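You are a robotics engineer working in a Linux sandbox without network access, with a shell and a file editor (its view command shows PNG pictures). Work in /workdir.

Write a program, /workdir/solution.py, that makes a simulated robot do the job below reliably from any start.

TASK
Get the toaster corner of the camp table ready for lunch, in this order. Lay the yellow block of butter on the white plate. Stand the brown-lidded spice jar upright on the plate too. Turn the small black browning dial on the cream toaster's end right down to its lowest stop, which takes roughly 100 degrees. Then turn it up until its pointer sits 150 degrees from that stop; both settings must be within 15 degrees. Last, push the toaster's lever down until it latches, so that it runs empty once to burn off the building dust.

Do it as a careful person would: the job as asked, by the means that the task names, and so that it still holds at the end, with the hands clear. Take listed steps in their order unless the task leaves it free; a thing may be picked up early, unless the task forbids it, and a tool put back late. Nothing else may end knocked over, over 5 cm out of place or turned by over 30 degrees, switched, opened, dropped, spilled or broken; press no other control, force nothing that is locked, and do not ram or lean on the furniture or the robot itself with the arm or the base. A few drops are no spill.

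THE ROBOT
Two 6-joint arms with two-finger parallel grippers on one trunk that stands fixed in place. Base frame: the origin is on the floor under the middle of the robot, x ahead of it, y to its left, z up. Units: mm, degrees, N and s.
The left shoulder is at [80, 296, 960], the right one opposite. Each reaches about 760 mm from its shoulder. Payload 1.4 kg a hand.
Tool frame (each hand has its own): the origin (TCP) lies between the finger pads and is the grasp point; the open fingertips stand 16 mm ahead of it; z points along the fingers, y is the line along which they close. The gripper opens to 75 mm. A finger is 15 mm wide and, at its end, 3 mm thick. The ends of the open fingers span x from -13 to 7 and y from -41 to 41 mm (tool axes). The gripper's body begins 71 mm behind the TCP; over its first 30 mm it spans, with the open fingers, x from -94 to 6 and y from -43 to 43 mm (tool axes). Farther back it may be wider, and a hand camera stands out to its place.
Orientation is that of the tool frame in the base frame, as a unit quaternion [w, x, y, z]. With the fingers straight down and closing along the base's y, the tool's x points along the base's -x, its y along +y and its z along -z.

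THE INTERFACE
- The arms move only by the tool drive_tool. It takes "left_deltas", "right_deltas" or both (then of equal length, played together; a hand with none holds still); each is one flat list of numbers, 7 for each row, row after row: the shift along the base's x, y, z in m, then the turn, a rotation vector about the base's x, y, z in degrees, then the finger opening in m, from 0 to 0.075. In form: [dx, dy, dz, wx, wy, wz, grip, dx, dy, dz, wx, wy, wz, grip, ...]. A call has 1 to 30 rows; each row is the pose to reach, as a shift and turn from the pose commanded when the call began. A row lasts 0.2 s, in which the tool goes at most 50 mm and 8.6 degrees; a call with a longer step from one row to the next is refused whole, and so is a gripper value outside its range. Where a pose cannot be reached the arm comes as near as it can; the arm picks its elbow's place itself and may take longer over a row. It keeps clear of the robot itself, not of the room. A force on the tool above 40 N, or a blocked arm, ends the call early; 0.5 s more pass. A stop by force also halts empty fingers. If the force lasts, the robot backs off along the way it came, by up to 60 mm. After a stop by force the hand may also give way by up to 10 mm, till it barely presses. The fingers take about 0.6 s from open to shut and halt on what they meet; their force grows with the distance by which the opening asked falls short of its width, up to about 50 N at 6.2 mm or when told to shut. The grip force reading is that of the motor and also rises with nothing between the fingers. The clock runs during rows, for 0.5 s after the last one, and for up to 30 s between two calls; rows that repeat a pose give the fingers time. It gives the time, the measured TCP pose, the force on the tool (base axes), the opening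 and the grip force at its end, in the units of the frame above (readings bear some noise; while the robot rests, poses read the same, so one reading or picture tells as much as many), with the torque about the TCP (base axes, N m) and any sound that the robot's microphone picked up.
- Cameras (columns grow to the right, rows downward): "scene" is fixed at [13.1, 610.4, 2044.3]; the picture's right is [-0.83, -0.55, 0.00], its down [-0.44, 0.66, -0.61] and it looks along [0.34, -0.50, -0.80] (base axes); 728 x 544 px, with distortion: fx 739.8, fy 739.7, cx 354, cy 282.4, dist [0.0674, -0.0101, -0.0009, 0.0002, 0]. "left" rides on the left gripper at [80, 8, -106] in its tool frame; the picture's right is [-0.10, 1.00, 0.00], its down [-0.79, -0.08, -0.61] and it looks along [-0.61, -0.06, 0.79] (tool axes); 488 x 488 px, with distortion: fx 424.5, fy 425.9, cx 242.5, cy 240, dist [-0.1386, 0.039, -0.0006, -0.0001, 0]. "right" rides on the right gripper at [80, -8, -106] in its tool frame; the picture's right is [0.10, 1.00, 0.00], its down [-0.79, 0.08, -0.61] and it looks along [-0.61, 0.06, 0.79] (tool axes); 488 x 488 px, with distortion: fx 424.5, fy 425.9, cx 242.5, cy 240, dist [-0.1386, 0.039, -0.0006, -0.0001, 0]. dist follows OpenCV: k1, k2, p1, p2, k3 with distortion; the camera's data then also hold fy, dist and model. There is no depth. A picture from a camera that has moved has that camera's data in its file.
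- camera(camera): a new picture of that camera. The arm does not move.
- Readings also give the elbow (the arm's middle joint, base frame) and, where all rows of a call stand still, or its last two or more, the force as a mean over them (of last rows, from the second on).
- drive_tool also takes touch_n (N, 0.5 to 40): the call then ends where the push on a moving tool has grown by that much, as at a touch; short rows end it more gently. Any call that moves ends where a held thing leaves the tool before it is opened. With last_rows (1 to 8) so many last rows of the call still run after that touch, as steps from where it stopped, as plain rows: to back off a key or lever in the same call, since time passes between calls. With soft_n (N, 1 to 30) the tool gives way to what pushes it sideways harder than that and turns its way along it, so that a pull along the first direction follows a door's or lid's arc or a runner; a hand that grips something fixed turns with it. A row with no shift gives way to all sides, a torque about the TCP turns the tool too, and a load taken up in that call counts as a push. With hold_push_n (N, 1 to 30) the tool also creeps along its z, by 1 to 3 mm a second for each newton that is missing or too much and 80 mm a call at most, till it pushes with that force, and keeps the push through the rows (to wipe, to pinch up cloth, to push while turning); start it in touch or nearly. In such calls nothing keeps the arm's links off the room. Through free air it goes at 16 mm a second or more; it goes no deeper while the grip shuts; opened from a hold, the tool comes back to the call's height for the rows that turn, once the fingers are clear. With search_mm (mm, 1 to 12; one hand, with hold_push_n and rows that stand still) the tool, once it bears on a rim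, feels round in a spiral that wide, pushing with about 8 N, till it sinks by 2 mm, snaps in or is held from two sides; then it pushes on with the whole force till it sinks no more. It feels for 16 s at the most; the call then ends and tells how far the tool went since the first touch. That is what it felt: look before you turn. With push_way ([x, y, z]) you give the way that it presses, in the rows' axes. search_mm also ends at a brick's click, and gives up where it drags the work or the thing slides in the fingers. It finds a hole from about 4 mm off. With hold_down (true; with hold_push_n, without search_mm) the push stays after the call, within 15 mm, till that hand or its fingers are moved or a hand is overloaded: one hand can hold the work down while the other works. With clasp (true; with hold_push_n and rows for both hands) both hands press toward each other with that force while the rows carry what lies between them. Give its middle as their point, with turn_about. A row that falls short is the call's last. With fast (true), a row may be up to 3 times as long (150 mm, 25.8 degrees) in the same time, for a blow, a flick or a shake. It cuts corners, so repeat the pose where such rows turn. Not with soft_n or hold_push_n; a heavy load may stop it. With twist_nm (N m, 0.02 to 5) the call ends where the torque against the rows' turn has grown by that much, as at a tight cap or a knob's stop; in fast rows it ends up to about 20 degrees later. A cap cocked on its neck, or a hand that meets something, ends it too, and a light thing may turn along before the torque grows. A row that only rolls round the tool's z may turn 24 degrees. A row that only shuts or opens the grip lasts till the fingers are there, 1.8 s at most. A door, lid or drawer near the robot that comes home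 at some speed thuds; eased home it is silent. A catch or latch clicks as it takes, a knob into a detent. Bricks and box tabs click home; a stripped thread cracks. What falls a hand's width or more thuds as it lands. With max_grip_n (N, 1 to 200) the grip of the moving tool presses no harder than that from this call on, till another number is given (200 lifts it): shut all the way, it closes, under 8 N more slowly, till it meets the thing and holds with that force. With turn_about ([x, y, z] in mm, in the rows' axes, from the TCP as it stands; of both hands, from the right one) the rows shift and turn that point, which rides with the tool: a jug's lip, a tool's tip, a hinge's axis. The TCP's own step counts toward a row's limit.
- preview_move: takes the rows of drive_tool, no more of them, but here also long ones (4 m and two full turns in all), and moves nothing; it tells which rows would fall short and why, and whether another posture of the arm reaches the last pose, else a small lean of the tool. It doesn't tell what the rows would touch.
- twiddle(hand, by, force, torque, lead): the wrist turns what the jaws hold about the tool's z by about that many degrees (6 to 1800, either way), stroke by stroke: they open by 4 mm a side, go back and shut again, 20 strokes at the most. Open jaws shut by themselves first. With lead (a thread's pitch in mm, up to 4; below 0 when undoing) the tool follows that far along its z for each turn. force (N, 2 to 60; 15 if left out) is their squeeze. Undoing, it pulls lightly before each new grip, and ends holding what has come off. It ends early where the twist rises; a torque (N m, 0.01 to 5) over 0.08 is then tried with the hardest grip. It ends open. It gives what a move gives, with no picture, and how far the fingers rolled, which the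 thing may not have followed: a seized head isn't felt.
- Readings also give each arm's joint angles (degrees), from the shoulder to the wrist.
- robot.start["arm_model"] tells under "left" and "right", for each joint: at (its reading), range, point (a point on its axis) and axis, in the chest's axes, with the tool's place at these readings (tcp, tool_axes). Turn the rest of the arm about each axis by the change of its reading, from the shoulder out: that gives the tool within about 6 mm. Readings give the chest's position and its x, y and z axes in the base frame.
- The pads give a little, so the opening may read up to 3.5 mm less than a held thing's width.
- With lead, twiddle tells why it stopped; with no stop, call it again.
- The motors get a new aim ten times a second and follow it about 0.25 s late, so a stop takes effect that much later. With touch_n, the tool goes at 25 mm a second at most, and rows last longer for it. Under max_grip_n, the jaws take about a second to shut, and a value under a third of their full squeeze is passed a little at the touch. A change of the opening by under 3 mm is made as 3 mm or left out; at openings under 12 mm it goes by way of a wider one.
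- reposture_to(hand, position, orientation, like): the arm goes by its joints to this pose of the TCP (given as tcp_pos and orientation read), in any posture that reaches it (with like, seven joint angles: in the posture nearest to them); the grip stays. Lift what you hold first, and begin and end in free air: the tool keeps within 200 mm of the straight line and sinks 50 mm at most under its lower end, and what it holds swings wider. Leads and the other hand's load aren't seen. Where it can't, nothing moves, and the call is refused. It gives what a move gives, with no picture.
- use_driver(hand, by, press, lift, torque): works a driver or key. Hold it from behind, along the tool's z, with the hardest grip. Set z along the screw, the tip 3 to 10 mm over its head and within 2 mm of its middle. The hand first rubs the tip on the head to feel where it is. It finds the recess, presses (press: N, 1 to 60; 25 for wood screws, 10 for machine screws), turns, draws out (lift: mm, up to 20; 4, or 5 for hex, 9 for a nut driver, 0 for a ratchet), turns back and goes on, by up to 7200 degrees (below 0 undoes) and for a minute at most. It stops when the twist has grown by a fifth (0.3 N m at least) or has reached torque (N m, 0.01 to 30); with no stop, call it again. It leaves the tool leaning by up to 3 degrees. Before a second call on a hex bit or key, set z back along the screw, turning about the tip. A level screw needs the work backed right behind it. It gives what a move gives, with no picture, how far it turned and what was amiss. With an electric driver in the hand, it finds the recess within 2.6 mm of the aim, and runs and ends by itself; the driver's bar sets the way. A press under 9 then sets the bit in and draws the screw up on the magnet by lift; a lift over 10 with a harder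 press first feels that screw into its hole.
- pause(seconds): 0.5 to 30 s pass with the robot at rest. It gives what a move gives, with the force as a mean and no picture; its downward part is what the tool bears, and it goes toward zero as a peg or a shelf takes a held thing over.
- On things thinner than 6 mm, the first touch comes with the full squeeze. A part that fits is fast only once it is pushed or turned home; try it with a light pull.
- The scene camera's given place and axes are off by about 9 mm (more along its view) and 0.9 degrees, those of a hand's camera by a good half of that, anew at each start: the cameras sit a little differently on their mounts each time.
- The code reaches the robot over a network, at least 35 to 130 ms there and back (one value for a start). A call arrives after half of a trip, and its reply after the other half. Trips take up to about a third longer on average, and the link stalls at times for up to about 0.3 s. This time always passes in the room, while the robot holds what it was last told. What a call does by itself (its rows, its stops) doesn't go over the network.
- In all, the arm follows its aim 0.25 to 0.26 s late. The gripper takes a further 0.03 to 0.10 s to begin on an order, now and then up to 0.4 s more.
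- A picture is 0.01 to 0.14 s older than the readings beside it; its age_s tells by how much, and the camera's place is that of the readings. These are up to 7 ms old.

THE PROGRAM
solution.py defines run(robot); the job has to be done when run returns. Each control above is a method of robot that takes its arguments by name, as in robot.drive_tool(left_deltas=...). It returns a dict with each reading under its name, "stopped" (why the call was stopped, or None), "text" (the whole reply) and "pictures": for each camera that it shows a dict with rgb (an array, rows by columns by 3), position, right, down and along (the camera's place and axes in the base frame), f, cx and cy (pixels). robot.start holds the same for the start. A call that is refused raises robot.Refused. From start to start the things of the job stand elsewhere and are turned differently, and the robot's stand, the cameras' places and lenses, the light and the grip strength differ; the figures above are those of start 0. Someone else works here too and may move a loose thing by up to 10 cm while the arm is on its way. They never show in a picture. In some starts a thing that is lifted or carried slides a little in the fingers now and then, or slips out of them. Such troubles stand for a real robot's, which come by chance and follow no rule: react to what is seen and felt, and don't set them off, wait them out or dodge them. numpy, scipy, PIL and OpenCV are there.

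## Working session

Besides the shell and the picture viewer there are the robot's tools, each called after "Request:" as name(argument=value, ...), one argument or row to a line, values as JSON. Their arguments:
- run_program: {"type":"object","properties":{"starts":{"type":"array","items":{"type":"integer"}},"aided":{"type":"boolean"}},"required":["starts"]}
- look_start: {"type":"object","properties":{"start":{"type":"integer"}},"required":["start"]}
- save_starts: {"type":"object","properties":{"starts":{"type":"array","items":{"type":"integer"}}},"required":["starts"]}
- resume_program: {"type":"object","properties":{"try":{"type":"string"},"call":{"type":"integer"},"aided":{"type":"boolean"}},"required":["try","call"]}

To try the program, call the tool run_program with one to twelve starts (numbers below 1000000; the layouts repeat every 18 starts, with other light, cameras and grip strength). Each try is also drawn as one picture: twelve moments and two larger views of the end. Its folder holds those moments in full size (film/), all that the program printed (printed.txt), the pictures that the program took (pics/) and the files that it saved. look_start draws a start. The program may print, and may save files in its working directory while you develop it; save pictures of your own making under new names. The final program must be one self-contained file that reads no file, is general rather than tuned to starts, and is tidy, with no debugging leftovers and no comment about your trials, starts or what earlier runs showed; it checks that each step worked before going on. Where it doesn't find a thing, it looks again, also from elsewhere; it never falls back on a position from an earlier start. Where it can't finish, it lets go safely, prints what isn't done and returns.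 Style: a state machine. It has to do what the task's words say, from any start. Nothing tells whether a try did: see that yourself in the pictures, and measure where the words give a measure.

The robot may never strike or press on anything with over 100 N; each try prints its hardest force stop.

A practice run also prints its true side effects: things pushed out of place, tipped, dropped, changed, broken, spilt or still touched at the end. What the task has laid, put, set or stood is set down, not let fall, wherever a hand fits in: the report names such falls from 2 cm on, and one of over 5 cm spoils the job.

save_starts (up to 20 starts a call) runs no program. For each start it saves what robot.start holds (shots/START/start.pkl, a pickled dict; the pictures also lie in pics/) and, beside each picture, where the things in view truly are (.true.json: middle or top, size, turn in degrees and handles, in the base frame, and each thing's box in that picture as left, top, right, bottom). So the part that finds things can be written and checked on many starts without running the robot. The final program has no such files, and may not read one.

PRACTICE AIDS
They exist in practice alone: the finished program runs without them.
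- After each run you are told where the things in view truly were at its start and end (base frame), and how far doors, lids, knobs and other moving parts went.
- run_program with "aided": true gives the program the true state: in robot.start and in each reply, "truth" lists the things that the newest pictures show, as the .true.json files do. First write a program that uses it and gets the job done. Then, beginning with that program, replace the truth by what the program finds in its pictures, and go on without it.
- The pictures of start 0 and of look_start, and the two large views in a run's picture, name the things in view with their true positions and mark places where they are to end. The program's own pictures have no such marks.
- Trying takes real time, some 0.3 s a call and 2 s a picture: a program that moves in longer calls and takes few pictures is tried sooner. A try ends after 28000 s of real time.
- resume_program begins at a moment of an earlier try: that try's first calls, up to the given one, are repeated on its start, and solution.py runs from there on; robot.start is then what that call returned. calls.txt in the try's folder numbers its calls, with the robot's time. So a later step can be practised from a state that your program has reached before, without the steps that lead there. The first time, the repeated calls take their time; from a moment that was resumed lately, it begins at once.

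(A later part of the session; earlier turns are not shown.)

Request:
run_program(
  starts=[1064,1056,1034,1033,1029,1059,1032,1053],
  aided=true,
)

```text
start 1064: the program ran to its end; ended at 146 s after 57 calls; force stops 0; side effects: none; picture: runs/057_start1064/film.png
truly, at the start (base frame, mm): butter middle [453.0, -17.0, 898.0], turned -126.0 degrees; dinner plate middle [510.0, 230.0, 892.0], turned 180.0 degrees; spice jar middle [451.0, -152.0, 930.0], turned -156.0 degrees; toaster browning dial middle [662.0, 20.0, 918.0], turned to 100.0 degrees (shut 0.0, open 250.0); toaster lever middle [771.0, 50.0, 1006.0], slid to -0.0 (shut 0.0, open 76.0); microwave timer dial middle [380.0, 426.0, 977.0], turned to 0.0 degrees (shut 0.0, open 300.0); lid middle [451.0, -152.0, 974.0], turned -156.0 degrees; microwave power dial middle [380.0, 426.0, 1074.0], turned to 180.0 degrees (shut 0.0, open 180.0); slice of bread middle [469.0, 531.0, 1157.0]; green hand towel middle [689.0, -472.0, 913.0], its own corners [[818.0, -299.0, 913.0], [576.0, -296.0, 913.0], [567.0, -637.0, 913.0], [810.0, -640.0, 913.0]], 100% lying open; toaster cancel button middle [665.0, 80.0, 918.0], slid to -0.0 (shut 0.0, open 2.0)
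truly, at the end (base frame, mm): butter middle [453.0, -17.0, 898.0], turned -126.0 degrees; dinner plate middle [510.0, 230.0, 892.0], turned 180.0 degrees; spice jar middle [451.0, -152.0, 930.0], turned -156.0 degrees; toaster browning dial middle [662.0, 20.0, 918.0], turned to 100.0 degrees (shut 0.0, open 250.0); toaster lever middle [771.0, 50.0, 931.0], slid to 75.4 (shut 0.0, open 76.0); microwave timer dial middle [380.0, 426.0, 977.0], turned to 0.0 degrees (shut 0.0, open 300.0); microwave power dial middle [380.0, 426.0, 1074.0], turned to 180.0 degrees (shut 0.0, open 180.0); lid middle [451.0, -152.0, 974.0], turned -156.0 degrees; slice of bread middle [469.0, 531.0, 1157.0]
truly, parts that move: toaster browning dial turns from 0 (shut) to 250 (open) degrees: 100 at the start, 100 to 100 on the way, 100 at the end; toaster lever slides from 0 (shut) to 76 (open) mm: -0 at the start, -0 to 75.4 on the way, 75.4 at the end; microwave timer dial turns from 0 (shut) to 300 (open) degrees: 0 at the start, 0 to 0 on the way, 0 at the end; microwave power dial turns from 0 (shut) to 180 (open) degrees: 180 at the start, 180 to 180 on the way, 180 at the end; toaster cancel button slides from 0 (shut) to 2 (open) mm: -0 at the start, -0 to -0 on the way, -0 at the end
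CHECK_LEVER: the lever has come up again
done: lever latched

start 1056: the program ran to its end; ended at 96 s after 37 calls; force stops 0; side effects: none; picture: runs/057_start1056/film.png
truly, at the start (base frame, mm): butter middle [460.0, 10.0, 898.0], turned -78.0 degrees; dinner plate middle [560.0, 230.0, 892.0], turned 180.0 degrees; spice jar middle [490.0, -148.0, 930.0], turned -65.0 degrees; toaster browning dial middle [712.0, 20.0, 918.0], turned to 100.0 degrees (shut 0.0, open 250.0); toaster lever middle [821.0, 50.0, 1006.0], slid to -0.0 (shut 0.0, open 76.0); microwave timer dial middle [430.0, 426.0, 977.0], turned to 0.0 degrees (shut 0.0, open 300.0); lid middle [490.0, -148.0, 974.0], turned -65.0 degrees; microwave power dial middle [430.0, 426.0, 1074.0], turned to 180.0 degrees (shut 0.0, open 180.0); microwave door middle [458.0, 656.0, 1021.0], turned to 0.0 degrees (shut 0.0, open 100.0)
truly, at the end (base frame, mm): butter middle [460.0, 10.0, 898.0], turned -78.0 degrees; dinner plate middle [560.0, 230.0, 892.0], turned 180.0 degrees; spice jar middle [490.0, -148.0, 930.0], turned -65.0 degrees; toaster browning dial middle [712.0, 20.0, 918.0], turned to 100.0 degrees (shut 0.0, open 250.0); toaster lever middle [821.0, 50.0, 931.0], slid to 75.4 (shut 0.0, open 76.0); microwave timer dial middle [430.0, 426.0, 977.0], turned to 0.0 degrees (shut 0.0, open 300.0); microwave power dial middle [430.0, 426.0, 1074.0], turned to 180.0 degrees (shut 0.0, open 180.0); lid middle [490.0, -148.0, 974.0], turned -65.0 degrees
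truly, parts that move: toaster browning dial turns from 0 (shut) to 250 (open) degrees: 100 at the start, 100 to 100 on the way, 100 at the end; toaster lever slides from 0 (shut) to 76 (open) mm: -0 at the start, -0 to 75.4 on the way, 75.4 at the end; microwave timer dial turns from 0 (shut) to 300 (open) degrees: 0 at the start, 0 to 0 on the way, 0 at the end; microwave power dial turns from 0 (shut) to 180 (open) degrees: 180 at the start, 180 to 180 on the way, 180 at the end; microwave door turns from 0 (shut) to 100 (open) degrees: 0 at the start, 0 to 0 on the way, 0 at the end; toaster cancel button slides from 0 (shut) to 2 (open) mm: -0 at the start, -0 to -0 on the way, -0 at the end
done: lever latched

start 1034: the program ran to its end; ended at 193 s after 82 calls; force stops 0; side effects: none; picture: runs/057_start1034/film.png
truly, at the start (base frame, mm): butter middle [472.0, 0.0, 898.0], turned -153.0 degrees; dinner plate middle [510.0, 230.0, 892.0], turned 180.0 degrees; spice jar middle [449.0, -130.0, 930.0], turned 89.0 degrees; toaster browning dial middle [662.0, 20.0, 918.0], turned to 100.0 degrees (shut 0.0, open 250.0); toaster lever middle [771.0, 50.0, 1006.0], slid to -0.0 (shut 0.0, open 76.0); lid middle [449.0, -130.0, 974.0], turned 89.0 degrees; microwave door middle [408.0, 656.0, 1021.0], turned to 0.0 degrees (shut 0.0, open 100.0); green hand towel middle [689.0, -472.0, 913.0], its own corners [[818.0, -299.0, 913.0], [576.0, -296.0, 913.0], [567.0, -637.0, 913.0], [810.0, -640.0, 913.0]], 100% lying open; toaster cancel button middle [665.0, 80.0, 918.0], slid to -0.0 (shut 0.0, open 2.0)
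truly, at the end (base frame, mm): butter middle [472.0, 0.0, 898.0], turned -153.0 degrees; dinner plate middle [510.0, 230.0, 892.0], turned 180.0 degrees; spice jar middle [449.0, -130.0, 930.0], turned 89.0 degrees; toaster browning dial middle [662.0, 20.0, 918.0], turned to 100.0 degrees (shut 0.0, open 250.0); toaster lever middle [771.0, 50.0, 931.0], slid to 75.4 (shut 0.0, open 76.0); lid middle [449.0, -130.0, 974.0], turned 89.0 degrees; microwave door middle [408.0, 656.0, 1021.0], turned to 0.0 degrees (shut 0.0, open 100.0)
truly, parts that move: toaster browning dial turns from 0 (shut) to 250 (open) degrees: 100 at the start, 100 to 100 on the way, 100 at the end; toaster lever slides from 0 (shut) to 76 (open) mm: -0 at the start, -0 to 75.4 on the way, 75.4 at the end; microwave door turns from 0 (shut) to 100 (open) degrees: 0 at the start, 0 to 0 on the way, 0 at the end; toaster cancel button slides from 0 (shut) to 2 (open) mm: -0 at the start, -0 to -0 on the way, -0 at the end
CHECK_LEVER: the lever has come up again
CHECK_LEVER: the lever has come up again
done: lever latched

start 1033: the program ran to its end; ended at 99 s after 38 calls; force stops 0; side effects: none; picture: runs/057_start1033/film.png
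truly, at the start (base frame, mm): butter middle [557.0, -110.0, 898.0], turned 168.0 degrees; dinner plate middle [568.0, 109.0, 892.0], turned 92.0 degrees; spice jar middle [596.0, -247.0, 930.0], turned 19.0 degrees; toaster browning dial middle [712.0, -80.0, 918.0], turned to 100.0 degrees (shut 0.0, open 250.0); toaster lever middle [821.0, -50.0, 1006.0], slid to -0.0 (shut 0.0, open 76.0); microwave power dial middle [430.0, 327.0, 1074.0], turned to 180.0 degrees (shut 0.0, open 180.0); lid middle [596.0, -247.0, 974.0], turned 19.0 degrees; microwave door middle [458.0, 556.0, 1021.0], turned to 0.0 degrees (shut 0.0, open 100.0); slice of bread middle [638.0, 329.0, 1157.0]
truly, at the end (base frame, mm): butter middle [557.0, -110.0, 898.0], turned 168.0 degrees; dinner plate middle [568.0, 109.0, 892.0], turned 92.0 degrees; spice jar middle [596.0, -247.0, 930.0], turned 19.0 degrees; toaster browning dial middle [712.0, -80.0, 918.0], turned to 100.0 degrees (shut 0.0, open 250.0); toaster lever middle [821.0, -50.0, 931.0], slid to 75.4 (shut 0.0, open 76.0); microwave timer dial middle [430.0, 327.0, 977.0], turned to 0.0 degrees (shut 0.0, open 300.0); microwave power dial middle [430.0, 327.0, 1074.0], turned to 180.0 degrees (shut 0.0, open 180.0); microwave door middle [458.0, 556.0, 1021.0], turned to 0.0 degrees (shut 0.0, open 100.0); lid middle [596.0, -247.0, 974.0], turned 19.0 degrees
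truly, parts that move: toaster browning dial turns from 0 (shut) to 250 (open) degrees: 100 at the start, 100 to 100 on the way, 100 at the end; toaster lever slides from 0 (shut) to 76 (open) mm: -0 at the start, -0 to 75.4 on the way, 75.4 at the end; microwave power dial turns from 0 (shut) to 180 (open) degrees: 180 at the start, 180 to 180 on the way, 180 at the end; microwave door turns from 0 (shut) to 100 (open) degrees: 0 at the start, 0 to 0 on the way, 0 at the end; microwave timer dial turns from 0 (shut) to 300 (open) degrees: 0 at the start, 0 to 0 on the way, 0 at the end; toaster cancel button slides from 0 (shut) to 2 (open) mm: -0 at the start, -0 to -0 on the way, -0 at the end
done: lever latched

start 1029: the program ran to its end; ended at 138 s after 59 calls; force stops 0; side effects: none; picture: runs/057_start1029/film.png
truly, at the start (base frame, mm): butter middle [570.0, 25.0, 898.0], turned 102.0 degrees; dinner plate middle [560.0, 230.0, 892.0], turned 180.0 degrees; spice jar middle [482.0, -154.0, 930.0], turned 131.0 degrees; toaster browning dial middle [712.0, 20.0, 918.0], turned to 100.0 degrees (shut 0.0, open 250.0); toaster lever middle [821.0, 50.0, 1006.0], slid to -0.0 (shut 0.0, open 76.0); lid middle [482.0, -154.0, 974.0], turned 131.0 degrees
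truly, at the end (base frame, mm): butter middle [570.0, 25.0, 898.0], turned 102.0 degrees; dinner plate middle [560.0, 230.0, 892.0], turned 180.0 degrees; spice jar middle [482.0, -154.0, 930.0], turned 131.0 degrees; toaster browning dial middle [712.0, 20.0, 918.0], turned to 100.0 degrees (shut 0.0, open 250.0); toaster lever middle [821.0, 50.0, 931.0], slid to 75.4 (shut 0.0, open 76.0); lid middle [482.0, -154.0, 974.0], turned 131.0 degrees
truly, parts that move: toaster browning dial turns from 0 (shut) to 250 (open) degrees: 100 at the start, 100 to 100 on the way, 100 at the end; toaster lever slides from 0 (shut) to 76 (open) mm: -0 at the start, -0 to 75.4 on the way, 75.4 at the end; toaster cancel button slides from 0 (shut) to 2 (open) mm: -0 at the start, -0 to -0 on the way, -0 at the end
CHECK_LEVER: the lever has come up again
done: lever latched

start 1059: the program ran to its end; ended at 98 s after 39 calls; force stops 0; side effects: none; picture: runs/057_start1059/film.png
truly, at the start (base frame, mm): butter middle [399.0, -98.0, 898.0], turned -81.0 degrees; dinner plate middle [510.0, 130.0, 892.0], turned 180.0 degrees; spice jar middle [533.0, -110.0, 930.0], turned -68.0 degrees; toaster browning dial middle [662.0, -80.0, 918.0], turned to 100.0 degrees (shut 0.0, open 250.0); toaster lever middle [771.0, -50.0, 1006.0], slid to -0.0 (shut 0.0, open 76.0); microwave door middle [408.0, 556.0, 1021.0], turned to 0.0 degrees (shut 0.0, open 100.0); microwave power dial middle [380.0, 327.0, 1074.0], turned to 180.0 degrees (shut 0.0, open 180.0); microwave timer dial middle [380.0, 327.0, 977.0], turned to 0.0 degrees (shut 0.0, open 300.0); lid middle [533.0, -110.0, 974.0], turned -68.0 degrees; slice of bread middle [533.0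, 431.0, 1157.0]; slice of bread middle [533.0, 571.0, 1157.0]; microwave turntable middle [573.0, 548.0, 928.0], turned to 0.0 degrees (shut 0.0, open 90.0)
truly, at the end (base frame, mm): butter middle [399.0, -98.0, 898.0], turned -81.0 degrees; dinner plate middle [510.0, 130.0, 892.0], turned 180.0 degrees; spice jar middle [533.0, -110.0, 930.0], turned -68.0 degrees; toaster browning dial middle [662.0, -80.0, 918.0], turned to 100.0 degrees (shut 0.0, open 250.0); toaster lever middle [771.0, -50.0, 931.0], slid to 75.4 (shut 0.0, open 76.0); microwave timer dial middle [380.0, 327.0, 977.0], turned to 0.0 degrees (shut 0.0, open 300.0); microwave power dial middle [380.0, 327.0, 1074.0], turned to 180.0 degrees (shut 0.0, open 180.0); microwave door middle [408.0, 556.0, 1021.0], turned to 0.0 degrees (shut 0.0, open 100.0); lid middle [533.0, -110.0, 974.0], turned -68.0 degrees; slice of bread middle [533.0, 431.0, 1157.0]
truly, parts that move: toaster browning dial turns from 0 (shut) to 250 (open) degrees: 100 at the start, 100 to 100 on the way, 100 at the end; toaster lever slides from 0 (shut) to 76 (open) mm: -0 at the start, -0 to 75.4 on the way, 75.4 at the end; microwave door turns from 0 (shut) to 100 (open) degrees: 0 at the start, 0 to 0 on the way, 0 at the end; microwave power dial turns from 0 (shut) to 180 (open) degrees: 180 at the start, 180 to 180 on the way, 180 at the end; microwave timer dial turns from 0 (shut) to 300 (open) degrees: 0 at the start, 0 to 0 on the way, 0 at the end; microwave turntable turns from 0 (shut) to 90 (open) degrees: 0 at the start, 0 to 0 on the way, 0 at the end; toaster cancel button slides from 0 (shut) to 2 (open) mm: -0 at the start, -0 to -0 on the way, -0 at the end
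done: lever latched

start 1032: the program ran to its end; ended at 88 s after 34 calls; force stops 0; side effects: none; picture: runs/057_start1032/film.png
truly, at the start (base frame, mm): butter middle [493.0, -107.0, 898.0], turned 67.0 degrees; dinner plate middle [473.0, 115.0, 892.0], turned -3.0 degrees; spice jar middle [518.0, -208.0, 930.0], turned 145.0 degrees; toaster browning dial middle [662.0, -30.0, 918.0], turned to 100.0 degrees (shut 0.0, open 250.0); toaster lever middle [771.0, 0.0, 1006.0], slid to -0.0 (shut 0.0, open 76.0); lid middle [518.0, -208.0, 974.0], turned 145.0 degrees; toaster cancel button middle [665.0, 30.0, 918.0], slid to -0.0 (shut 0.0, open 2.0); green hand towel middle [689.0, -522.0, 913.0], its own corners [[818.0, -349.0, 913.0], [576.0, -346.0, 913.0], [567.0, -687.0, 913.0], [810.0, -690.0, 913.0]], 100% lying open
truly, at the end (base frame, mm): butter middle [493.0, -107.0, 898.0], turned 67.0 degrees; dinner plate middle [473.0, 115.0, 892.0], turned -3.0 degrees; spice jar middle [518.0, -208.0, 930.0], turned 145.0 degrees; toaster browning dial middle [662.0, -30.0, 918.0], turned to 100.0 degrees (shut 0.0, open 250.0); toaster lever middle [771.0, 0.0, 931.0], slid to 75.4 (shut 0.0, open 76.0); lid middle [518.0, -208.0, 974.0], turned 145.0 degrees
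truly, parts that move: toaster browning dial turns from 0 (shut) to 250 (open) degrees: 100 at the start, 100 to 100 on the way, 100 at the end; toaster lever slides from 0 (shut) to 76 (open) mm: -0 at the start, -0 to 75.4 on the way, 75.4 at the end; toaster cancel button slides from 0 (shut) to 2 (open) mm: -0 at the start, -0 to -0 on the way, -0 at the end
done: lever latched

start 1053: the program ran to its end; ended at 96 s after 36 calls; force stops 1, the hardest at 40 N; side effects: none; picture: runs/057_start1053/film.png
truly, at the start (base frame, mm): butter middle [366.0, -152.0, 898.0], turned 36.0 degrees; dinner plate middle [460.0, 130.0, 892.0], turned 180.0 degrees; spice jar middle [482.0, -211.0, 930.0], turned -28.0 degrees; toaster browning dial middle [612.0, -80.0, 918.0], turned to 100.0 degrees (shut 0.0, open 250.0); toaster lever middle [721.0, -50.0, 1006.0], slid to -0.0 (shut 0.0, open 76.0); microwave power dial middle [330.0, 327.0, 1074.0], turned to 180.0 degrees (shut 0.0, open 180.0); slice of bread middle [431.0, 431.0, 1157.0]; microwave timer dial middle [330.0, 327.0, 977.0], turned to 0.0 degrees (shut 0.0, open 300.0); microwave door middle [358.0, 556.0, 1021.0], turned to 0.0 degrees (shut 0.0, open 100.0); slice of bread middle [431.0, 571.0, 1157.0]; lid middle [482.0, -211.0, 974.0], turned -28.0 degrees; green hand towel middle [639.0, -572.0, 913.0], its own corners [[768.0, -399.0, 913.0], [526.0, -396.0, 913.0], [517.0, -737.0, 913.0], [760.0, -740.0, 913.0]], 100% lying open
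truly, at the end (base frame, mm): butter middle [366.0, -152.0, 898.0], turned 36.0 degrees; dinner plate middle [460.0, 130.0, 892.0], turned 180.0 degrees; spice jar middle [482.0, -211.0, 930.0], turned -28.0 degrees; toaster browning dial middle [612.0, -80.0, 918.0], turned to 100.0 degrees (shut 0.0, open 250.0); toaster lever middle [721.0, -50.0, 931.0], slid to 75.4 (shut 0.0, open 76.0); microwave timer dial middle [330.0, 327.0, 977.0], turned to 0.0 degrees (shut 0.0, open 300.0); microwave power dial middle [330.0, 327.0, 1074.0], turned to 180.0 degrees (shut 0.0, open 180.0); microwave door middle [358.0, 556.0, 1021.0], turned to 0.0 degrees (shut 0.0, open 100.0); lid middle [482.0, -211.0, 974.0], turned -28.0 degrees; slice of bread middle [431.0, 431.0, 1157.0]; slice of bread middle [431.0, 571.0, 1157.0]
truly, parts that move: toaster browning dial turns from 0 (shut) to 250 (open) degrees: 100 at the start, 100 to 100 on the way, 100 at the end; toaster lever slides from 0 (shut) to 76 (open) mm: -0 at the start, -0 to 75.4 on the way, 75.4 at the end; microwave power dial turns from 0 (shut) to 180 (open) degrees: 180 at the start, 180 to 180 on the way, 180 at the end; microwave timer dial turns from 0 (shut) to 300 (open) degrees: 0 at the start, 0 to 0 on the way, 0 at the end; microwave door turns from 0 (shut) to 100 (open) degrees: 0 at the start, 0 to 0 on the way, 0 at the end; toaster cancel button slides from 0 (shut) to 2 (open) mm: -0 at the start, -0 to -0 on the way, -0 at the end
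PRESS_LEVER: the right arm was stopped: stopped in row 20 (right hand): the force on the tool passed its limit at 40 N (the readings are from after the stop); the commanded pose is now the measured one
done: lever latched
```

```bash
cd /workdir; ls; ls runs | tail -8; cat dev/build.sh; wc -l src/*
```

```text
dev
pics
runs
shots
solution.py
src
start0
057_start1029
057_start1032
057_start1033
057_start1034
057_start1053
057_start1056
057_start1059
057_start1064
#!/bin/sh
cd /workdir; cat src/*.py $@ > solution.py; python3 -c "import ast;ast.parse(open('solution.py').read())"
  232 src/10_head.py
  204 src/20_vision.py
  302 src/30_arm.py
  258 src/40_plan.py
  508 src/50_job.py
 1504 total
```

```bash
cd /workdir; cat src/10_head.py src/30_arm.py
```

```text
"""Gets the toaster corner ready: butter and spice jar onto the plate, dial set, lever latched.

The scene camera tells roughly where things are. The hand cameras, calibrated on their own
fingertips, guide the last stretch of each move. Units are mm and degrees, in the base frame.
"""
from contextlib import suppress
from dataclasses import dataclass
from enum import Enum, auto
from functools import cached_property
from itertools import islice, product

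import cv2
import numpy as np
from scipy.spatial.transform import Rotation

# ---------------------------------------------------------------------------- geometry

X, Y, Z = np.eye(3)
norm = np.linalg.norm


def turn(vector):
    """The rotation matrix of a rotation vector in degrees; also of a stack of them."""
    vector = np.array(vector, float)
    matrices = Rotation.from_rotvec(vector.reshape(-1, 3), degrees=True).as_matrix()
    return matrices.reshape(vector.shape + (3,))


def turn_vector(matrix):
    return Rotation.from_matrix(np.array(matrix)).as_rotvec(degrees=True)


def about(axis, angle):
    return turn(np.multiply.outer(angle, axis))


def wrap(angle, period=360.0):
    return (angle + period / 2) % period - period / 2


def bearing(vector):
    return np.degrees(np.arctan2(vector[..., 1], vector[..., 0]))


def lattice(*ranges):
    """All points of a grid, from one list of values for each axis."""
    return np.stack(np.meshgrid(*ranges, indexing="ij"), -1).reshape(-1, len(ranges)).astype(float)


def span(reach, step):
    return np.arange(-(reach // step), reach // step + 1) * step


class Pose:
    """A rigid frame, or a stack of them."""

    def __init__(self, p=(0, 0, 0), R=np.eye(3)):
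        shape = np.broadcast_shapes(np.shape(p)[:-1], np.shape(R)[:-2])
        self.p, self.R = p + np.zeros(shape + (3,)), R + np.zeros(shape + (3, 3))

    def __call__(self, points):
        return np.asarray(points) @ self.R.swapaxes(-1, -2) + self.p[..., None, :]

    def __mul__(self, other):
        return Pose((self.R @ other.p[..., None])[..., 0] + self.p, self.R @ other.R)

    def __getitem__(self, index):
        index = index if isinstance(index, tuple) else (index,)
        return Pose(self.p[(*index, slice(None))], self.R[(*index, slice(None), slice(None))])

    def inverse(self):
        return Pose(R=self.R.swapaxes(-1, -2)) * Pose(-self.p)

    def shifted(self, shift):
        return Pose(self.p + shift, self.R)

    def backed(self, distance):
        """Drawn back along its own z."""
        return self.shifted(-distance * self.R[..., 2])

    def nudged(self, step):
        """Shifted by step[:3] and turned about its own origin by step[3:]."""
        return Pose(self.p + step[..., :3], turn(step[..., 3:]) @ self.R)

    def step_to(self, other):
        return np.concatenate([other.p - self.p, turn_vector(other.R @ self.R.swapaxes(-1, -2))], -1)

    @property
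    def yaw(self):
        return bearing(self.R[..., 0])


def line(*poses, pace=15.0):
    """Poses along straight legs through the given ones, about pace mm or pace / 5 degrees apart."""
    legs = []
    for start, end in zip(poses, poses[1:]):
        step = start.step_to(end)
        count = int(max(norm(step[:3]), 5 * norm(step[3:])) / pace) + 1
        legs.append(start.nudged(np.linspace(step / count, step, count)))
    return Pose(np.vstack([leg.p for leg in legs]), np.vstack([leg.R for leg in legs]))


def pointing(heading, pitch):
    """The hand's orientation with the fingers pitched down from level and closing sideways."""
    return about(Z, heading) @ about(Y, np.add(pitch, 90.0))


def box(low, high, bevel=0.0):
    """The corners of a box, with its edges bevelled."""
    low, high = np.array(low, float), np.array(high, float)
    insets = bevel * (1 - np.eye(3)) if bevel else [np.zeros(3)]
    return np.array([c for d in insets for c in product(*zip(low + d, high - d))])


def drum(axis, rings, centre=(0, 0, 0), count=28):
    """Points on a round body about a coordinate axis; rings are (place on the axis, radius)."""
    a = np.arange(count) * 2 * np.pi / count
    points = np.vstack([np.c_[np.full(count, h), r * np.cos(a), r * np.sin(a)] for h, r in rings])
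    return np.roll(points, axis, axis=1) + centre


@dataclass(frozen=True)
class Solid:
    """A box from low to high; with two coordinates, a ring about z from (radius, z) to (radius, z)."""
    low: tuple
    high: tuple
    rounding: float = 0.0

    def distance(self, points):
        if len(self.low) == 2:
            points = np.stack([np.hypot(points[..., 0], points[..., 1]), points[..., 2]], -1)
        gaps = np.maximum(self.low - points, points - self.high) + self.rounding
        return norm(np.maximum(gaps, 0), axis=-1) + np.minimum(gaps.max(-1), 0) - self.rounding


# ---------------------------------------------------------------------------- the things

@dataclass(frozen=True, eq=False)
class Model:
    """Convex parts that stand out from their surroundings in one of a View's colour maps."""
    parts: list
    colour: str
    contrast: float     # a clear edge has at least this step in the colour map
    margin: float       # how far inside and outside the outline the coarse search looks
    agreement: tuple = (0.65, 0.65)     # the share of the outline in sight that must lie on edges, near and far

    @cached_property
    def middle(self):
        return np.vstack(self.parts).mean(0)


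@dataclass(frozen=True, eq=False)
class Thing:
    """Its frame has z up and its origin on the table: under its middle, or under the toaster's dial."""
    name: str
    model: Model
    solids: list
    yaws: tuple = (0,)          # the turns that look different
    grips: Pose = None          # the ways to hold it
    spare_grips: Pose = None    # poorer ways, by its top, an end or askew, just to get it to a better place
    width: float = 0.0          # between the fingers
    squeeze: float = 0.0        # N
    closings: tuple = (0.0,)    # the openings to try in turn; fingers told to shut would dent a soft thing
    skim: float = 0.0           # how high it is carried over the bare table
    skin: np.ndarray = None     # points on its surface that must clear other things
    marking: str = "bright"     # the colour map in which a slide between the fingers shows


TABLE_Z = 880.0
WORK_AREA = lattice(range(280, 780, 5), range(-340, 340, 5), [TABLE_Z])
WELL_HEIGHT, WELL_RADIUS = 6.0, 75.0
PLATE_PROFILE = (80, 92, 129, 130), (WELL_HEIGHT, 16, 25, 0)    # its height at these distances from its middle
DIAL = Pose((0, 0, 38))
DIAL_DEPTH, DIAL_WIDTH = 10.3, 23.0
LEVER_KNOB = Solid((-27.3, 13.5, 152.4), (-5.0, 46.5, 162.0))
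LEVER_TRAVEL = 76.0

PANEL_PARTS = [drum(0, [(-DIAL_DEPTH, 10.2), (1 - DIAL_DEPTH, 11.2), (0, 11.5)], DIAL.p),
               drum(0, [(-3.7, 5.6), (-3, 6.3), (0, 6.3)], DIAL.p + 60 * Y),
               box((-1.1, 26.5, 72.3), (-1, 33.5, 150))]
LEVER_PART = box(LEVER_KNOB.low, LEVER_KNOB.high, bevel=1.8)
SLOT_PARTS = [box((51.2, y, 189.9), (216.5, y + 30, 190)) for y in (-12.6, 43.2)]
TOASTER_END = Model(PANEL_PARTS + [LEVER_PART], "dark", 0.3, 3.0)
PANEL = Model(PANEL_PARTS, "dark", 0.3, 3.0)

CASE = Solid((0, -55, -30), (270, 115, 190), rounding=28.0)
MICROWAVE = Solid((-275, 350, 0), (200, 900, 278))
MICROWAVE_CONTROLS = Solid((-320, 385, 50), (-270, 900, 230))
COUNTER = Solid((-330, -1500, -400), (600, -290, 35))
TABLE_EDGE = -275.0     # from the toaster's end
LID = drum(2, [(85.5, 18.6), (101, 18.6), (102.5, 17.2)])
JAR_SKIN = drum(2, [(height, 21.5) for height in (0, 25, 50, 75, 103)], count=12)
LYING = Pose((-94, 0, 21.5), about(Y, 90.0))    # the jar's frame in that of the fallen jar, which is under its lid


def grips_at(places, headings, pitches):
    place, heading, pitch = lattice(range(len(places)), headings, pitches).T
    return Pose(np.array(places, float)[place.astype(int)], pointing(heading, pitch))


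LYING_GRIPS = grips_at([(-37, 0, 25)], [*span(20, 10), *(180 + span(20, 10))], (40, 45, 50, 55, 60, 70))
TABLE = Thing("table", None, [Solid((-300, -1000, -400), (600, 1000, 0))])
FURNITURE = Thing("furniture", None, [MICROWAVE, MICROWAVE_CONTROLS, COUNTER])
TOASTER = Thing("toaster", Model(SLOT_PARTS + [LEVER_PART], "dark", 0.5, 5.0, (0.5, 0.5)), [CASE], yaws=(-6, 0, 6))
LEVER = Thing("lever", Model([LEVER_PART], "dark", 0.3, 3.0), [LEVER_KNOB])
PLATE = Thing("plate", Model([drum(2, [(23, 134), (25, 134)], count=72)], "bright", 0.06, 6.0, (0.4, 0.4)),
              [Solid((-100, 0), (100, WELL_HEIGHT)), Solid((84, 0), (135, 18)), Solid((105, 0), (135, 25))])
BUTTER = Thing("butter", Model([box((-50, -27.5, 0), (50, 27.5, 36), bevel=2.2)], "yellow", 0.12, 5.0, (0.4, 0.4)),
               [Solid((-50, -27.5, 0), (50, 27.5, 36))], yaws=tuple(range(0, 180, 10)),
               grips=grips_at([(x, 0, 25) for x in (-9, 0, 9)], (0, 180), (40, 45, 50, 57, 65, 75, 87)),
               spare_grips=grips_at([(0, 0, 43.5), (-28, 0, 25), (0, 0, 25), (28, 0, 25)], (-20, 0, 20, 160, 180, 200),
                                    (36, 40, 45, 50, 57, 65, 75, 87)),
               width=55.0, squeeze=6.0, closings=tuple(np.linspace(53, 49, 9)), skim=20.0,
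               skin=lattice(span(50, 25), span(27.5, 27.5), (0, 36)), marking="yellow")
JAR = Thing("jar", Model([LID], "brown", 0.12, 4.0, (0.45, 0.7)), [Solid((-21.5, 0), (21.5, 103))],
            grips=grips_at([(0, 0, 50), (0, 0, 58)], range(0, 360, 15), (30, 35, 40, 50, 60, 75)),
            width=43.0, squeeze=25.0, skim=5.0, skin=JAR_SKIN)
FALLEN_JAR = Thing("fallen jar", Model([LYING(LID)], "brown", 0.12, 4.0, (0.35, 0.45)),
                   [Solid((-94, -21.5, 0), (9, 21.5, 43), rounding=10.0)], yaws=tuple(range(0, 180, 20)),
                   grips=LYING_GRIPS[LYING_GRIPS.R[:, 0, 2] < 0.6],     # from lower down its body hides its lid
                   width=43.0, squeeze=25.0, skim=20.0, skin=LYING(JAR_SKIN))
JARS = JAR, FALLEN_JAR

# Points of a finger in the tool frame, as (x, distance from the pad's face, z).
FINGERTIP = [(7, 0, 16), (7, 2.8, 16), (-4.1, 0, 16), (-4.1, 2.8, 16), (5.6, 0, -6), (5.6, 8, -6), (-22.3, 0, -6)]
FINGER_ROOT = [(6, 0, -3), (6, 8, -3), (-21, 0, -3), (-97, 0, -49), (-97, 0, -86), (7, 0, -86), (7, 30, -62)]


def finger_pair(points, opening):
    return [(np.array(points, float) + opening / 2 * Y) * [1, side, 1] for side in (1, -1)]



# ---------------------------------------------------------------------------- the arms

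SIDES = {"right": 1.0, "left": -1.0}
JOINT_RANGES = np.array([[-148, 173], [-88, 118], [2, 175], [-88, 88], [2, 178], [-110, 110]])
UPPER_ARM, FOREARM, FOREARM_BEND, WRIST_LINK = 264.0, 252.2, 13.76, 74.0
WRIST_TO_TCP = Pose((44, 0, 166.3))
JOINT_PLAY = np.array([0.17, 0.7, 0.5, 0.42, 0.27, 0.25])   # how far friction lets a joint trail its aim
JOINT_SOFTNESS = np.array([1, 1, 1, 8, 8, 8])   # how far the same torque bends each joint, relatively
ELBOW_JERK = 0.8        # the elbow sticks, then slips by about this much
PARKED = np.array([0, -40, 128, 76, 90, 0.0])
LOOKOUT = np.array([0, -40, 104, 84, 90, 0.0])
WIDE, FULL_SQUEEZE = 75.0, 200
EMPTY_GAP = 20.0        # fingers closer than this hold neither the butter nor the jar
ROOM_GOOD, ROOM_ENOUGH = 11.0, 25.0

# The right hand with its camera as spheres in the tool frame: x, y, z, radius. The left one is its mirror image.
HAND = np.vstack([np.c_[lattice((-80, -44, -8), span(30, 30), [-80]), np.full(9, 15)],
                  np.c_[lattice([-44], [0], (-110, -140, -170, -195)), np.full(4, 31)],
                  [(85, -8, -115, 16), (55, -6, -117, 9), (25, -4, -117, 9)]])
# A finger's surface as (x, distance from the pad's face, z), from the tip back.
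FINGER_SKIN = np.array([(7, 1.5, 16), (-4, 1.5, 16), (6, 0, -6), (6, 8, -6), (-22, 0, -6),
                        (6, 0, -30), (6, 16, -30), (-22, 12, -30), (-42, 0, -28), (-70, 0, -43), (-96, 0, -48),
                        *lattice((6, -20, -45, -70, -95), [23], (-50, -66))])
# Toward its tip a finger is placed more exactly than the rest of the arm, so its clearance counts for more.
FINGER_WEIGHTS = np.interp(FINGER_SKIN[:, 2], (-50, -6), (1.2, 2.5))
SHORTFALL = 8.0         # a stretched arm may end this far short of a pose
MOST_ERROR = 12.0       # the readings are never off by more degrees than this
CONTACT_LAG = 16.0      # a hand that falls behind its aim by this much more has met something


def shoulder_of(side):
    return np.array([60, -300 * side, 960])


def links(side, joints):
    """The frames of the elbow, the forearm's end, the wrist centre and the TCP."""
    q1, q2, q3, q4, q5, q6 = np.moveaxis(joints, -1, 0)
    shoulder = Pose(shoulder_of(side), about(Z, side * q1)) * Pose(20 * X, about(Y, q2 - 90))
    elbow = shoulder * Pose(UPPER_ARM * X, about(Y, q3 - FOREARM_BEND))
    forearm = elbow * Pose(FOREARM * X, about(Y, q4 + FOREARM_BEND))
    wrist = forearm * Pose(WRIST_LINK * X)
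    hand = wrist * Pose(R=pointing(side * (90 - q5), 0) @ about(Z, side * q6))
    return elbow, forearm, wrist, hand * WRIST_TO_TCP


def forward(side, joints):
    return links(side, joints)[-1]


def solve(side, tcp):
    """The joint angles for TCP poses, and how much reach is to spare (below zero: out of reach)."""
    wrist = (tcp * WRIST_TO_TCP.inverse()).p - shoulder_of(side)
    heading = bearing(wrist)
    R = about(Z, -heading) @ tcp.R
    pitch = np.arctan2(-R[..., 2, 2], R[..., 0, 2])
    swing = np.degrees(np.arcsin(np.clip(R[..., 1, 2], -1, 1)))
    roll = bearing((about(Y, -90.0) @ about(Z, -swing) @ about(Y, -np.degrees(pitch)) @ R)[..., 0])
    out = np.hypot(wrist[..., 0], wrist[..., 1]) - 20 - WRIST_LINK * np.cos(pitch)
    down = -wrist[..., 2] - WRIST_LINK * np.sin(pitch)
    stretch = np.hypot(out, down)
    bend = np.arccos(np.clip((stretch ** 2 - UPPER_ARM ** 2 - FOREARM ** 2) / (2 * UPPER_ARM * FOREARM), -1, 1))
    lift = np.arctan2(down, out) - np.arctan2(FOREARM * np.sin(bend), UPPER_ARM + FOREARM * np.cos(bend))
    lift, bend, pitch = np.degrees([lift, bend, pitch])
    joints = np.stack([side * heading, lift + 90, bend + FOREARM_BEND, pitch - lift - bend - FOREARM_BEND,
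                       90 - side * swing, side * roll], -1)
    to_stops = np.minimum(joints - JOINT_RANGES[:, 0], JOINT_RANGES[:, 1] - joints).min(-1)
    return joints, np.minimum(UPPER_ARM + FOREARM - stretch, 3 * to_stops)


def rises(side, joints):
    """How far a degree of each joint raises the fingertips."""
    heights = forward(side, joints[..., None, :] + 0.01 * np.eye(7, 6, -1))(FINGERTIP[:1])[..., 0, 2]
    return (heights[..., 1:] - heights[..., :1]) / 0.01


def joint_line(*stops):
    legs = [np.linspace(a, b, int(np.ceil(abs(b - a).sum() / 4.5)) + 1)[1:] for a, b in zip(stops, stops[1:])]
    return np.vstack([*legs, stops[-1]])


def spheres(side, joints):
    """The arm and hand without the fingers, as centres and radii."""
    elbow, forearm, wrist, tcp = links(side, joints)
    centres = [elbow(lattice(np.linspace(0, FOREARM, 7), [0], [0])), forearm([40 * X]),
               wrist([0 * Z, 35 * Z, 70 * Z]), tcp(HAND[:, :3] * [1, side, 1])]
    return np.concatenate(centres, -2), np.r_[np.full(7, 42), np.full(4, 34), HAND[:, 3]]


def distance_to(world, points):
    """From each point to the nearest solid of the things in the world, a dict of their poses."""
    nearest = np.full(points.shape[:-1], np.inf)
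    for thing, pose in world.items():
        local = (points - pose.p) @ pose.R
        for solid in thing.solids:
            nearest = np.minimum(nearest, solid.distance(local))
    return nearest


class Trouble(Exception):
    """A step went wrong; the state machine decides how to go on."""


class Arm:
    """One arm. Its methods take true poses; error is what the cameras found the readings to be off by."""

    def __init__(self, robot, name):
        self.robot, self.name, self.side = robot, name, SIDES[name]
        self.error = np.zeros(6)
        self.opening = WIDE
        self.slack = np.zeros(6)        # where each joint's aim stands within its play
        self._take(robot.start)
        self.aim = self.joints
        self.given_mount = self.read.inverse() * camera_of(robot.start["pictures"][name])
        self.mount = None               # the camera's pose in the tool frame, once found
        self.white = None               # the table's colour in this camera's first, wide view

    def _take(self, reply):
        self.reply = reply
        w, x, y, z = reply[f"{self.name}_orientation"]
        self.read = Pose(reply[f"{self.name}_tcp_pos"], Rotation.from_quat([x, y, z, w]).as_matrix())

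    @property
    def joints(self):
        return solve(self.side, self.read)[0]

    @property
    def strain(self):
        """How far the joints' aims lie beyond them, apart from their play: the mark of a load."""
        return self.aim - self.joints - self.slack

    @property
    def lag(self):
        """The same strain, as the shift and turn of the hand."""
        return self.read.step_to(forward(self.side, self.aim - self.slack))

    @property
    def pose(self):
        return self.read.nudged(self.error)

    @property
    def gap(self):
        return self.reply[f"{self.name}_opening"]

    @property
    def squeeze(self):
        return self.reply[f"{self.name}_finger_force"]

    @property
    def is_empty(self):
        return self.gap < EMPTY_GAP or self.squeeze < 0.5

    def solve(self, poses):
        return solve(self.side, poses.nudged(-self.error))

    def room(self, joints, world, opening=WIDE, tips=True):
        """The clearance of the arm from the world at these joint angles, with or without the fingertips."""
        centres, radii = spheres(self.side, joints)
        first = 0 if tips else 2
        fingers = forward(self.side, joints).nudged(self.error)(np.vstack(finger_pair(FINGER_SKIN[first:], opening)))
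        return np.minimum((distance_to(world, centres + self.error[:3]) - radii).min(-1),
                          (np.tile(FINGER_WEIGHTS[first:], 2) * distance_to(world, fingers)).min(-1))

    def rate(self, poses, world, opening=WIDE, tips=True, doubt=0.0):
        """For a stack of poses, the lesser of the reach to spare and the clearance beyond doubt."""
        joints, rating = self.solve(poses)
        within = rating > 0
        if within.any():
            rating[within] = np.minimum(rating[within], self.room(joints[within], world, opening, tips) - doubt)
        return np.minimum(rating, ROOM_ENOUGH)

    def follow(self, path, more_strain=0.0, **options):
        """Drives the joints along a path, leading each by its play, its strain and any more that is foreseen."""
        path = np.atleast_2d(path)
        slacks, slack = [], self.slack
        for step in np.diff(path, axis=0, prepend=[self.joints]):
            slack = np.clip(slack + 6 * step, -JOINT_PLAY, JOINT_PLAY)
            slacks.append(slack)
        aims = path + slacks + self.strain + more_strain
        for first in range(0, len(path), 30):
            rows = forward(self.side, self.aim).step_to(forward(self.side, aims[first:first + 30]))
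            rows = np.c_[rows[:, :3] / 1000, rows[:, 3:], np.full(len(rows), self.opening / 1000)]
            self._take(self.robot.drive_tool(**{f"{self.name}_deltas": rows.ravel().tolist()}, **options))
            if self.reply["stopped"]:
                self.aim, self.slack = self.joints, np.zeros(6)
                raise Trouble(f"the {self.name} arm was stopped: {self.reply['stopped']}")
            self.aim, self.slack = aims[first + len(rows) - 1], slacks[first + len(rows) - 1]

    def glide(self, *poses, pace=15.0, **options):
        """Moves the hand along straight legs."""
        joints, spare = self.solve(line(self.pose, *poses, pace=pace))
        if spare[-1] < -SHORTFALL:
            raise Trouble(f"the {self.name} arm cannot reach there")
        self.follow(joints, **options)

    def settle(self, pose, within=3.0, most_lag=CONTACT_LAG, **options):
        """Goes to a pose and corrects until the readings agree with it, sparing the elbow small steps."""
        free = self.lag
        for _ in range(4):
            off = self.pose.step_to(pose)
            if norm(off[:3]) < within and norm(off[3:]) < 3:
                return
            if norm(off) > 10 or abs(self.solve(pose)[0] - self.joints)[2] > ELBOW_JERK:
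                self.glide(pose, **options)
            else:
                slopes = self.read.step_to(forward(self.side, self.joints + 0.01 * np.diag([1, 1, 0, 1, 1, 1]))) / 0.01
                self.follow(self.joints + np.linalg.lstsq(slopes.T, off, rcond=0.01)[0])
            if norm((self.lag - free)[:3]) > most_lag:
                raise Trouble(f"the {self.name} hand has met something")

    def back_off(self, distance, rise=10.0):
        """Stops pressing and draws the hand back along its fingers and up, if it can."""
        joints, spare = self.solve(line(self.pose, self.pose.backed(distance).shifted(rise * Z), pace=10.0))
        path = np.vstack([[self.joints] * 2, joints if spare.min() > 0 else self.joints])
        self.follow(path, more_strain=-np.outer(np.minimum(np.arange(1, len(path) + 1) / 3, 1), self.strain))

    def set_fingers(self, opening, squeeze=None):
        self.opening = opening
        self.follow([self.joints] * (8 if squeeze else 2), max_grip_n=squeeze or FULL_SQUEEZE)

    def grasp(self, thing):
        """Closes the fingers on a thing, a little farther each time, until they hold it."""
        for closing in thing.closings:
            with suppress(Trouble):     # a light first touch can read as a loss; the squeeze tells
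                self.set_fingers(closing, thing.squeeze)
            if self.squeeze > 0.6 * thing.squeeze:
                break
            self.set_fingers(WIDE)
        if abs(self.gap - thing.width) > 7:
            raise Trouble(f"the {thing.name} is not gripped: the fingers are {self.gap:.0f} mm apart")

    def view(self):
        """A new picture from the hand's camera, with the fingers left out."""
        picture = self.robot.camera(camera=self.name)["pictures"][self.name]
        self.read = camera_of(picture) * self.given_mount.inverse()
        if self.mount is None and self.gap > 60:
            self.mount = self._find_mount(View(picture, self.pose * self.given_mount, self.white))
        view = View(picture, self.pose * (self.mount or self.given_mount), self.white)
        self.white = view.white
        view.hide(self.pose(part) for points in (FINGERTIP, FINGER_ROOT) for part in finger_pair(points, self.gap))
        return view

    def _find_mount(self, view):
        tips = Model(finger_pair(FINGERTIP, self.gap), "dark", 0.25, 1.5)
        places = self.pose.p + lattice(span(15, 1), span(15, 1), span(15, 3)) @ view.camera.R.T
        hand = view.fit(tips, view.search(tips, places, [self.pose.R]) or self.pose, (4, 4, 4, 0.4, 0.4, 0.4))
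        view.hide(hand(part) for part in finger_pair(FINGER_ROOT, self.gap))
        return hand.inverse() * view.camera if view.match(tips, hand)[1] > 0.85 else None

    def imprint(self, colour):
        """The edges across the strip of a new picture that shows what lies between the fingers."""
        view = self.view()
        column = int(view.project(self.pose.p)[0])
        image = cv2.GaussianBlur(view.colours[colour], (0, 0), 3)
        return np.diff(image[:int(0.8 * len(image)), column - 35:column + 35], axis=0)

    def correct(self, seen, true):
        """Takes in that the hand's camera saw a thing at one pose which truly has another."""
        error = self.read.step_to(true * seen.inverse() * self.pose)
        if norm(error[3:]) > MOST_ERROR:
            raise Trouble(f"what the {self.name} hand sees does not lie as it was thought to")
        self.error = error

    def bodies(self):
        """Convex bodies that cover the arm and its fingers."""
        centres, radii = spheres(self.side, self.joints)
        ball = drum(2, [(-1, 0.5), (0, 1.15), (1, 0.5)], count=8)
        return ([centre + self.error[:3] + (radius + 10) * ball for centre, radius in zip(centres, radii)]
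                + [self.pose(np.vstack(finger_pair(FINGER_SKIN, self.gap + 10)))])

    def way(self, start, goal, world):
        """A path of joint angles that keeps about as clear of the world as its ends do, or None."""
        ends = np.array([start, goal])
        start_room, goal_room = self.room(ends, world, self.opening)
        wanted = min(start_room - 2, max(goal_room - 2, 0), ROOM_ENOUGH)
        best, best_room = None, min(wanted, ROOM_GOOD) - 1
        for via in sorted([goal, *self.waypoints(ends)], key=lambda via: abs(ends - via).sum().round(3)):
            path = joint_line(start, via, goal)
            room = self.room(path, world, self.opening).min()
            if room >= wanted:
                return path
            if room > best_room:
                best, best_room = path, room
        return best

    def waypoints(self, ends):
        """Postures that are drawn in, raised or swung to the robot's middle from the ends and middle of a way."""
        out, up = lattice((0, -50, -110, -180), (0, 50, 110)).T
        inner = ends[:, 0].max()
        for joints in (*ends, ends.mean(0), PARKED):
            for heading in {joints[0], inner, inner + 12}:
                tcp = forward(self.side, np.r_[heading, joints[1:]])
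                vias, spare = solve(self.side, tcp.shifted(np.c_[out, 0 * out, up] @ about(Z, self.side * heading).T))
                yield from vias[spare > 10]

    def travel(self, goal, world):
        """Takes the empty hand to these joint angles, clear of the world."""
        path = self.way(self.joints, goal, world)
        if path is None:
            raise Trouble(f"the {self.name} arm finds no clear way")
        self.aim = self.joints + self.slack + np.clip(self.strain, -1, 1)   # a free hand bears no load
        self.follow(path)
```

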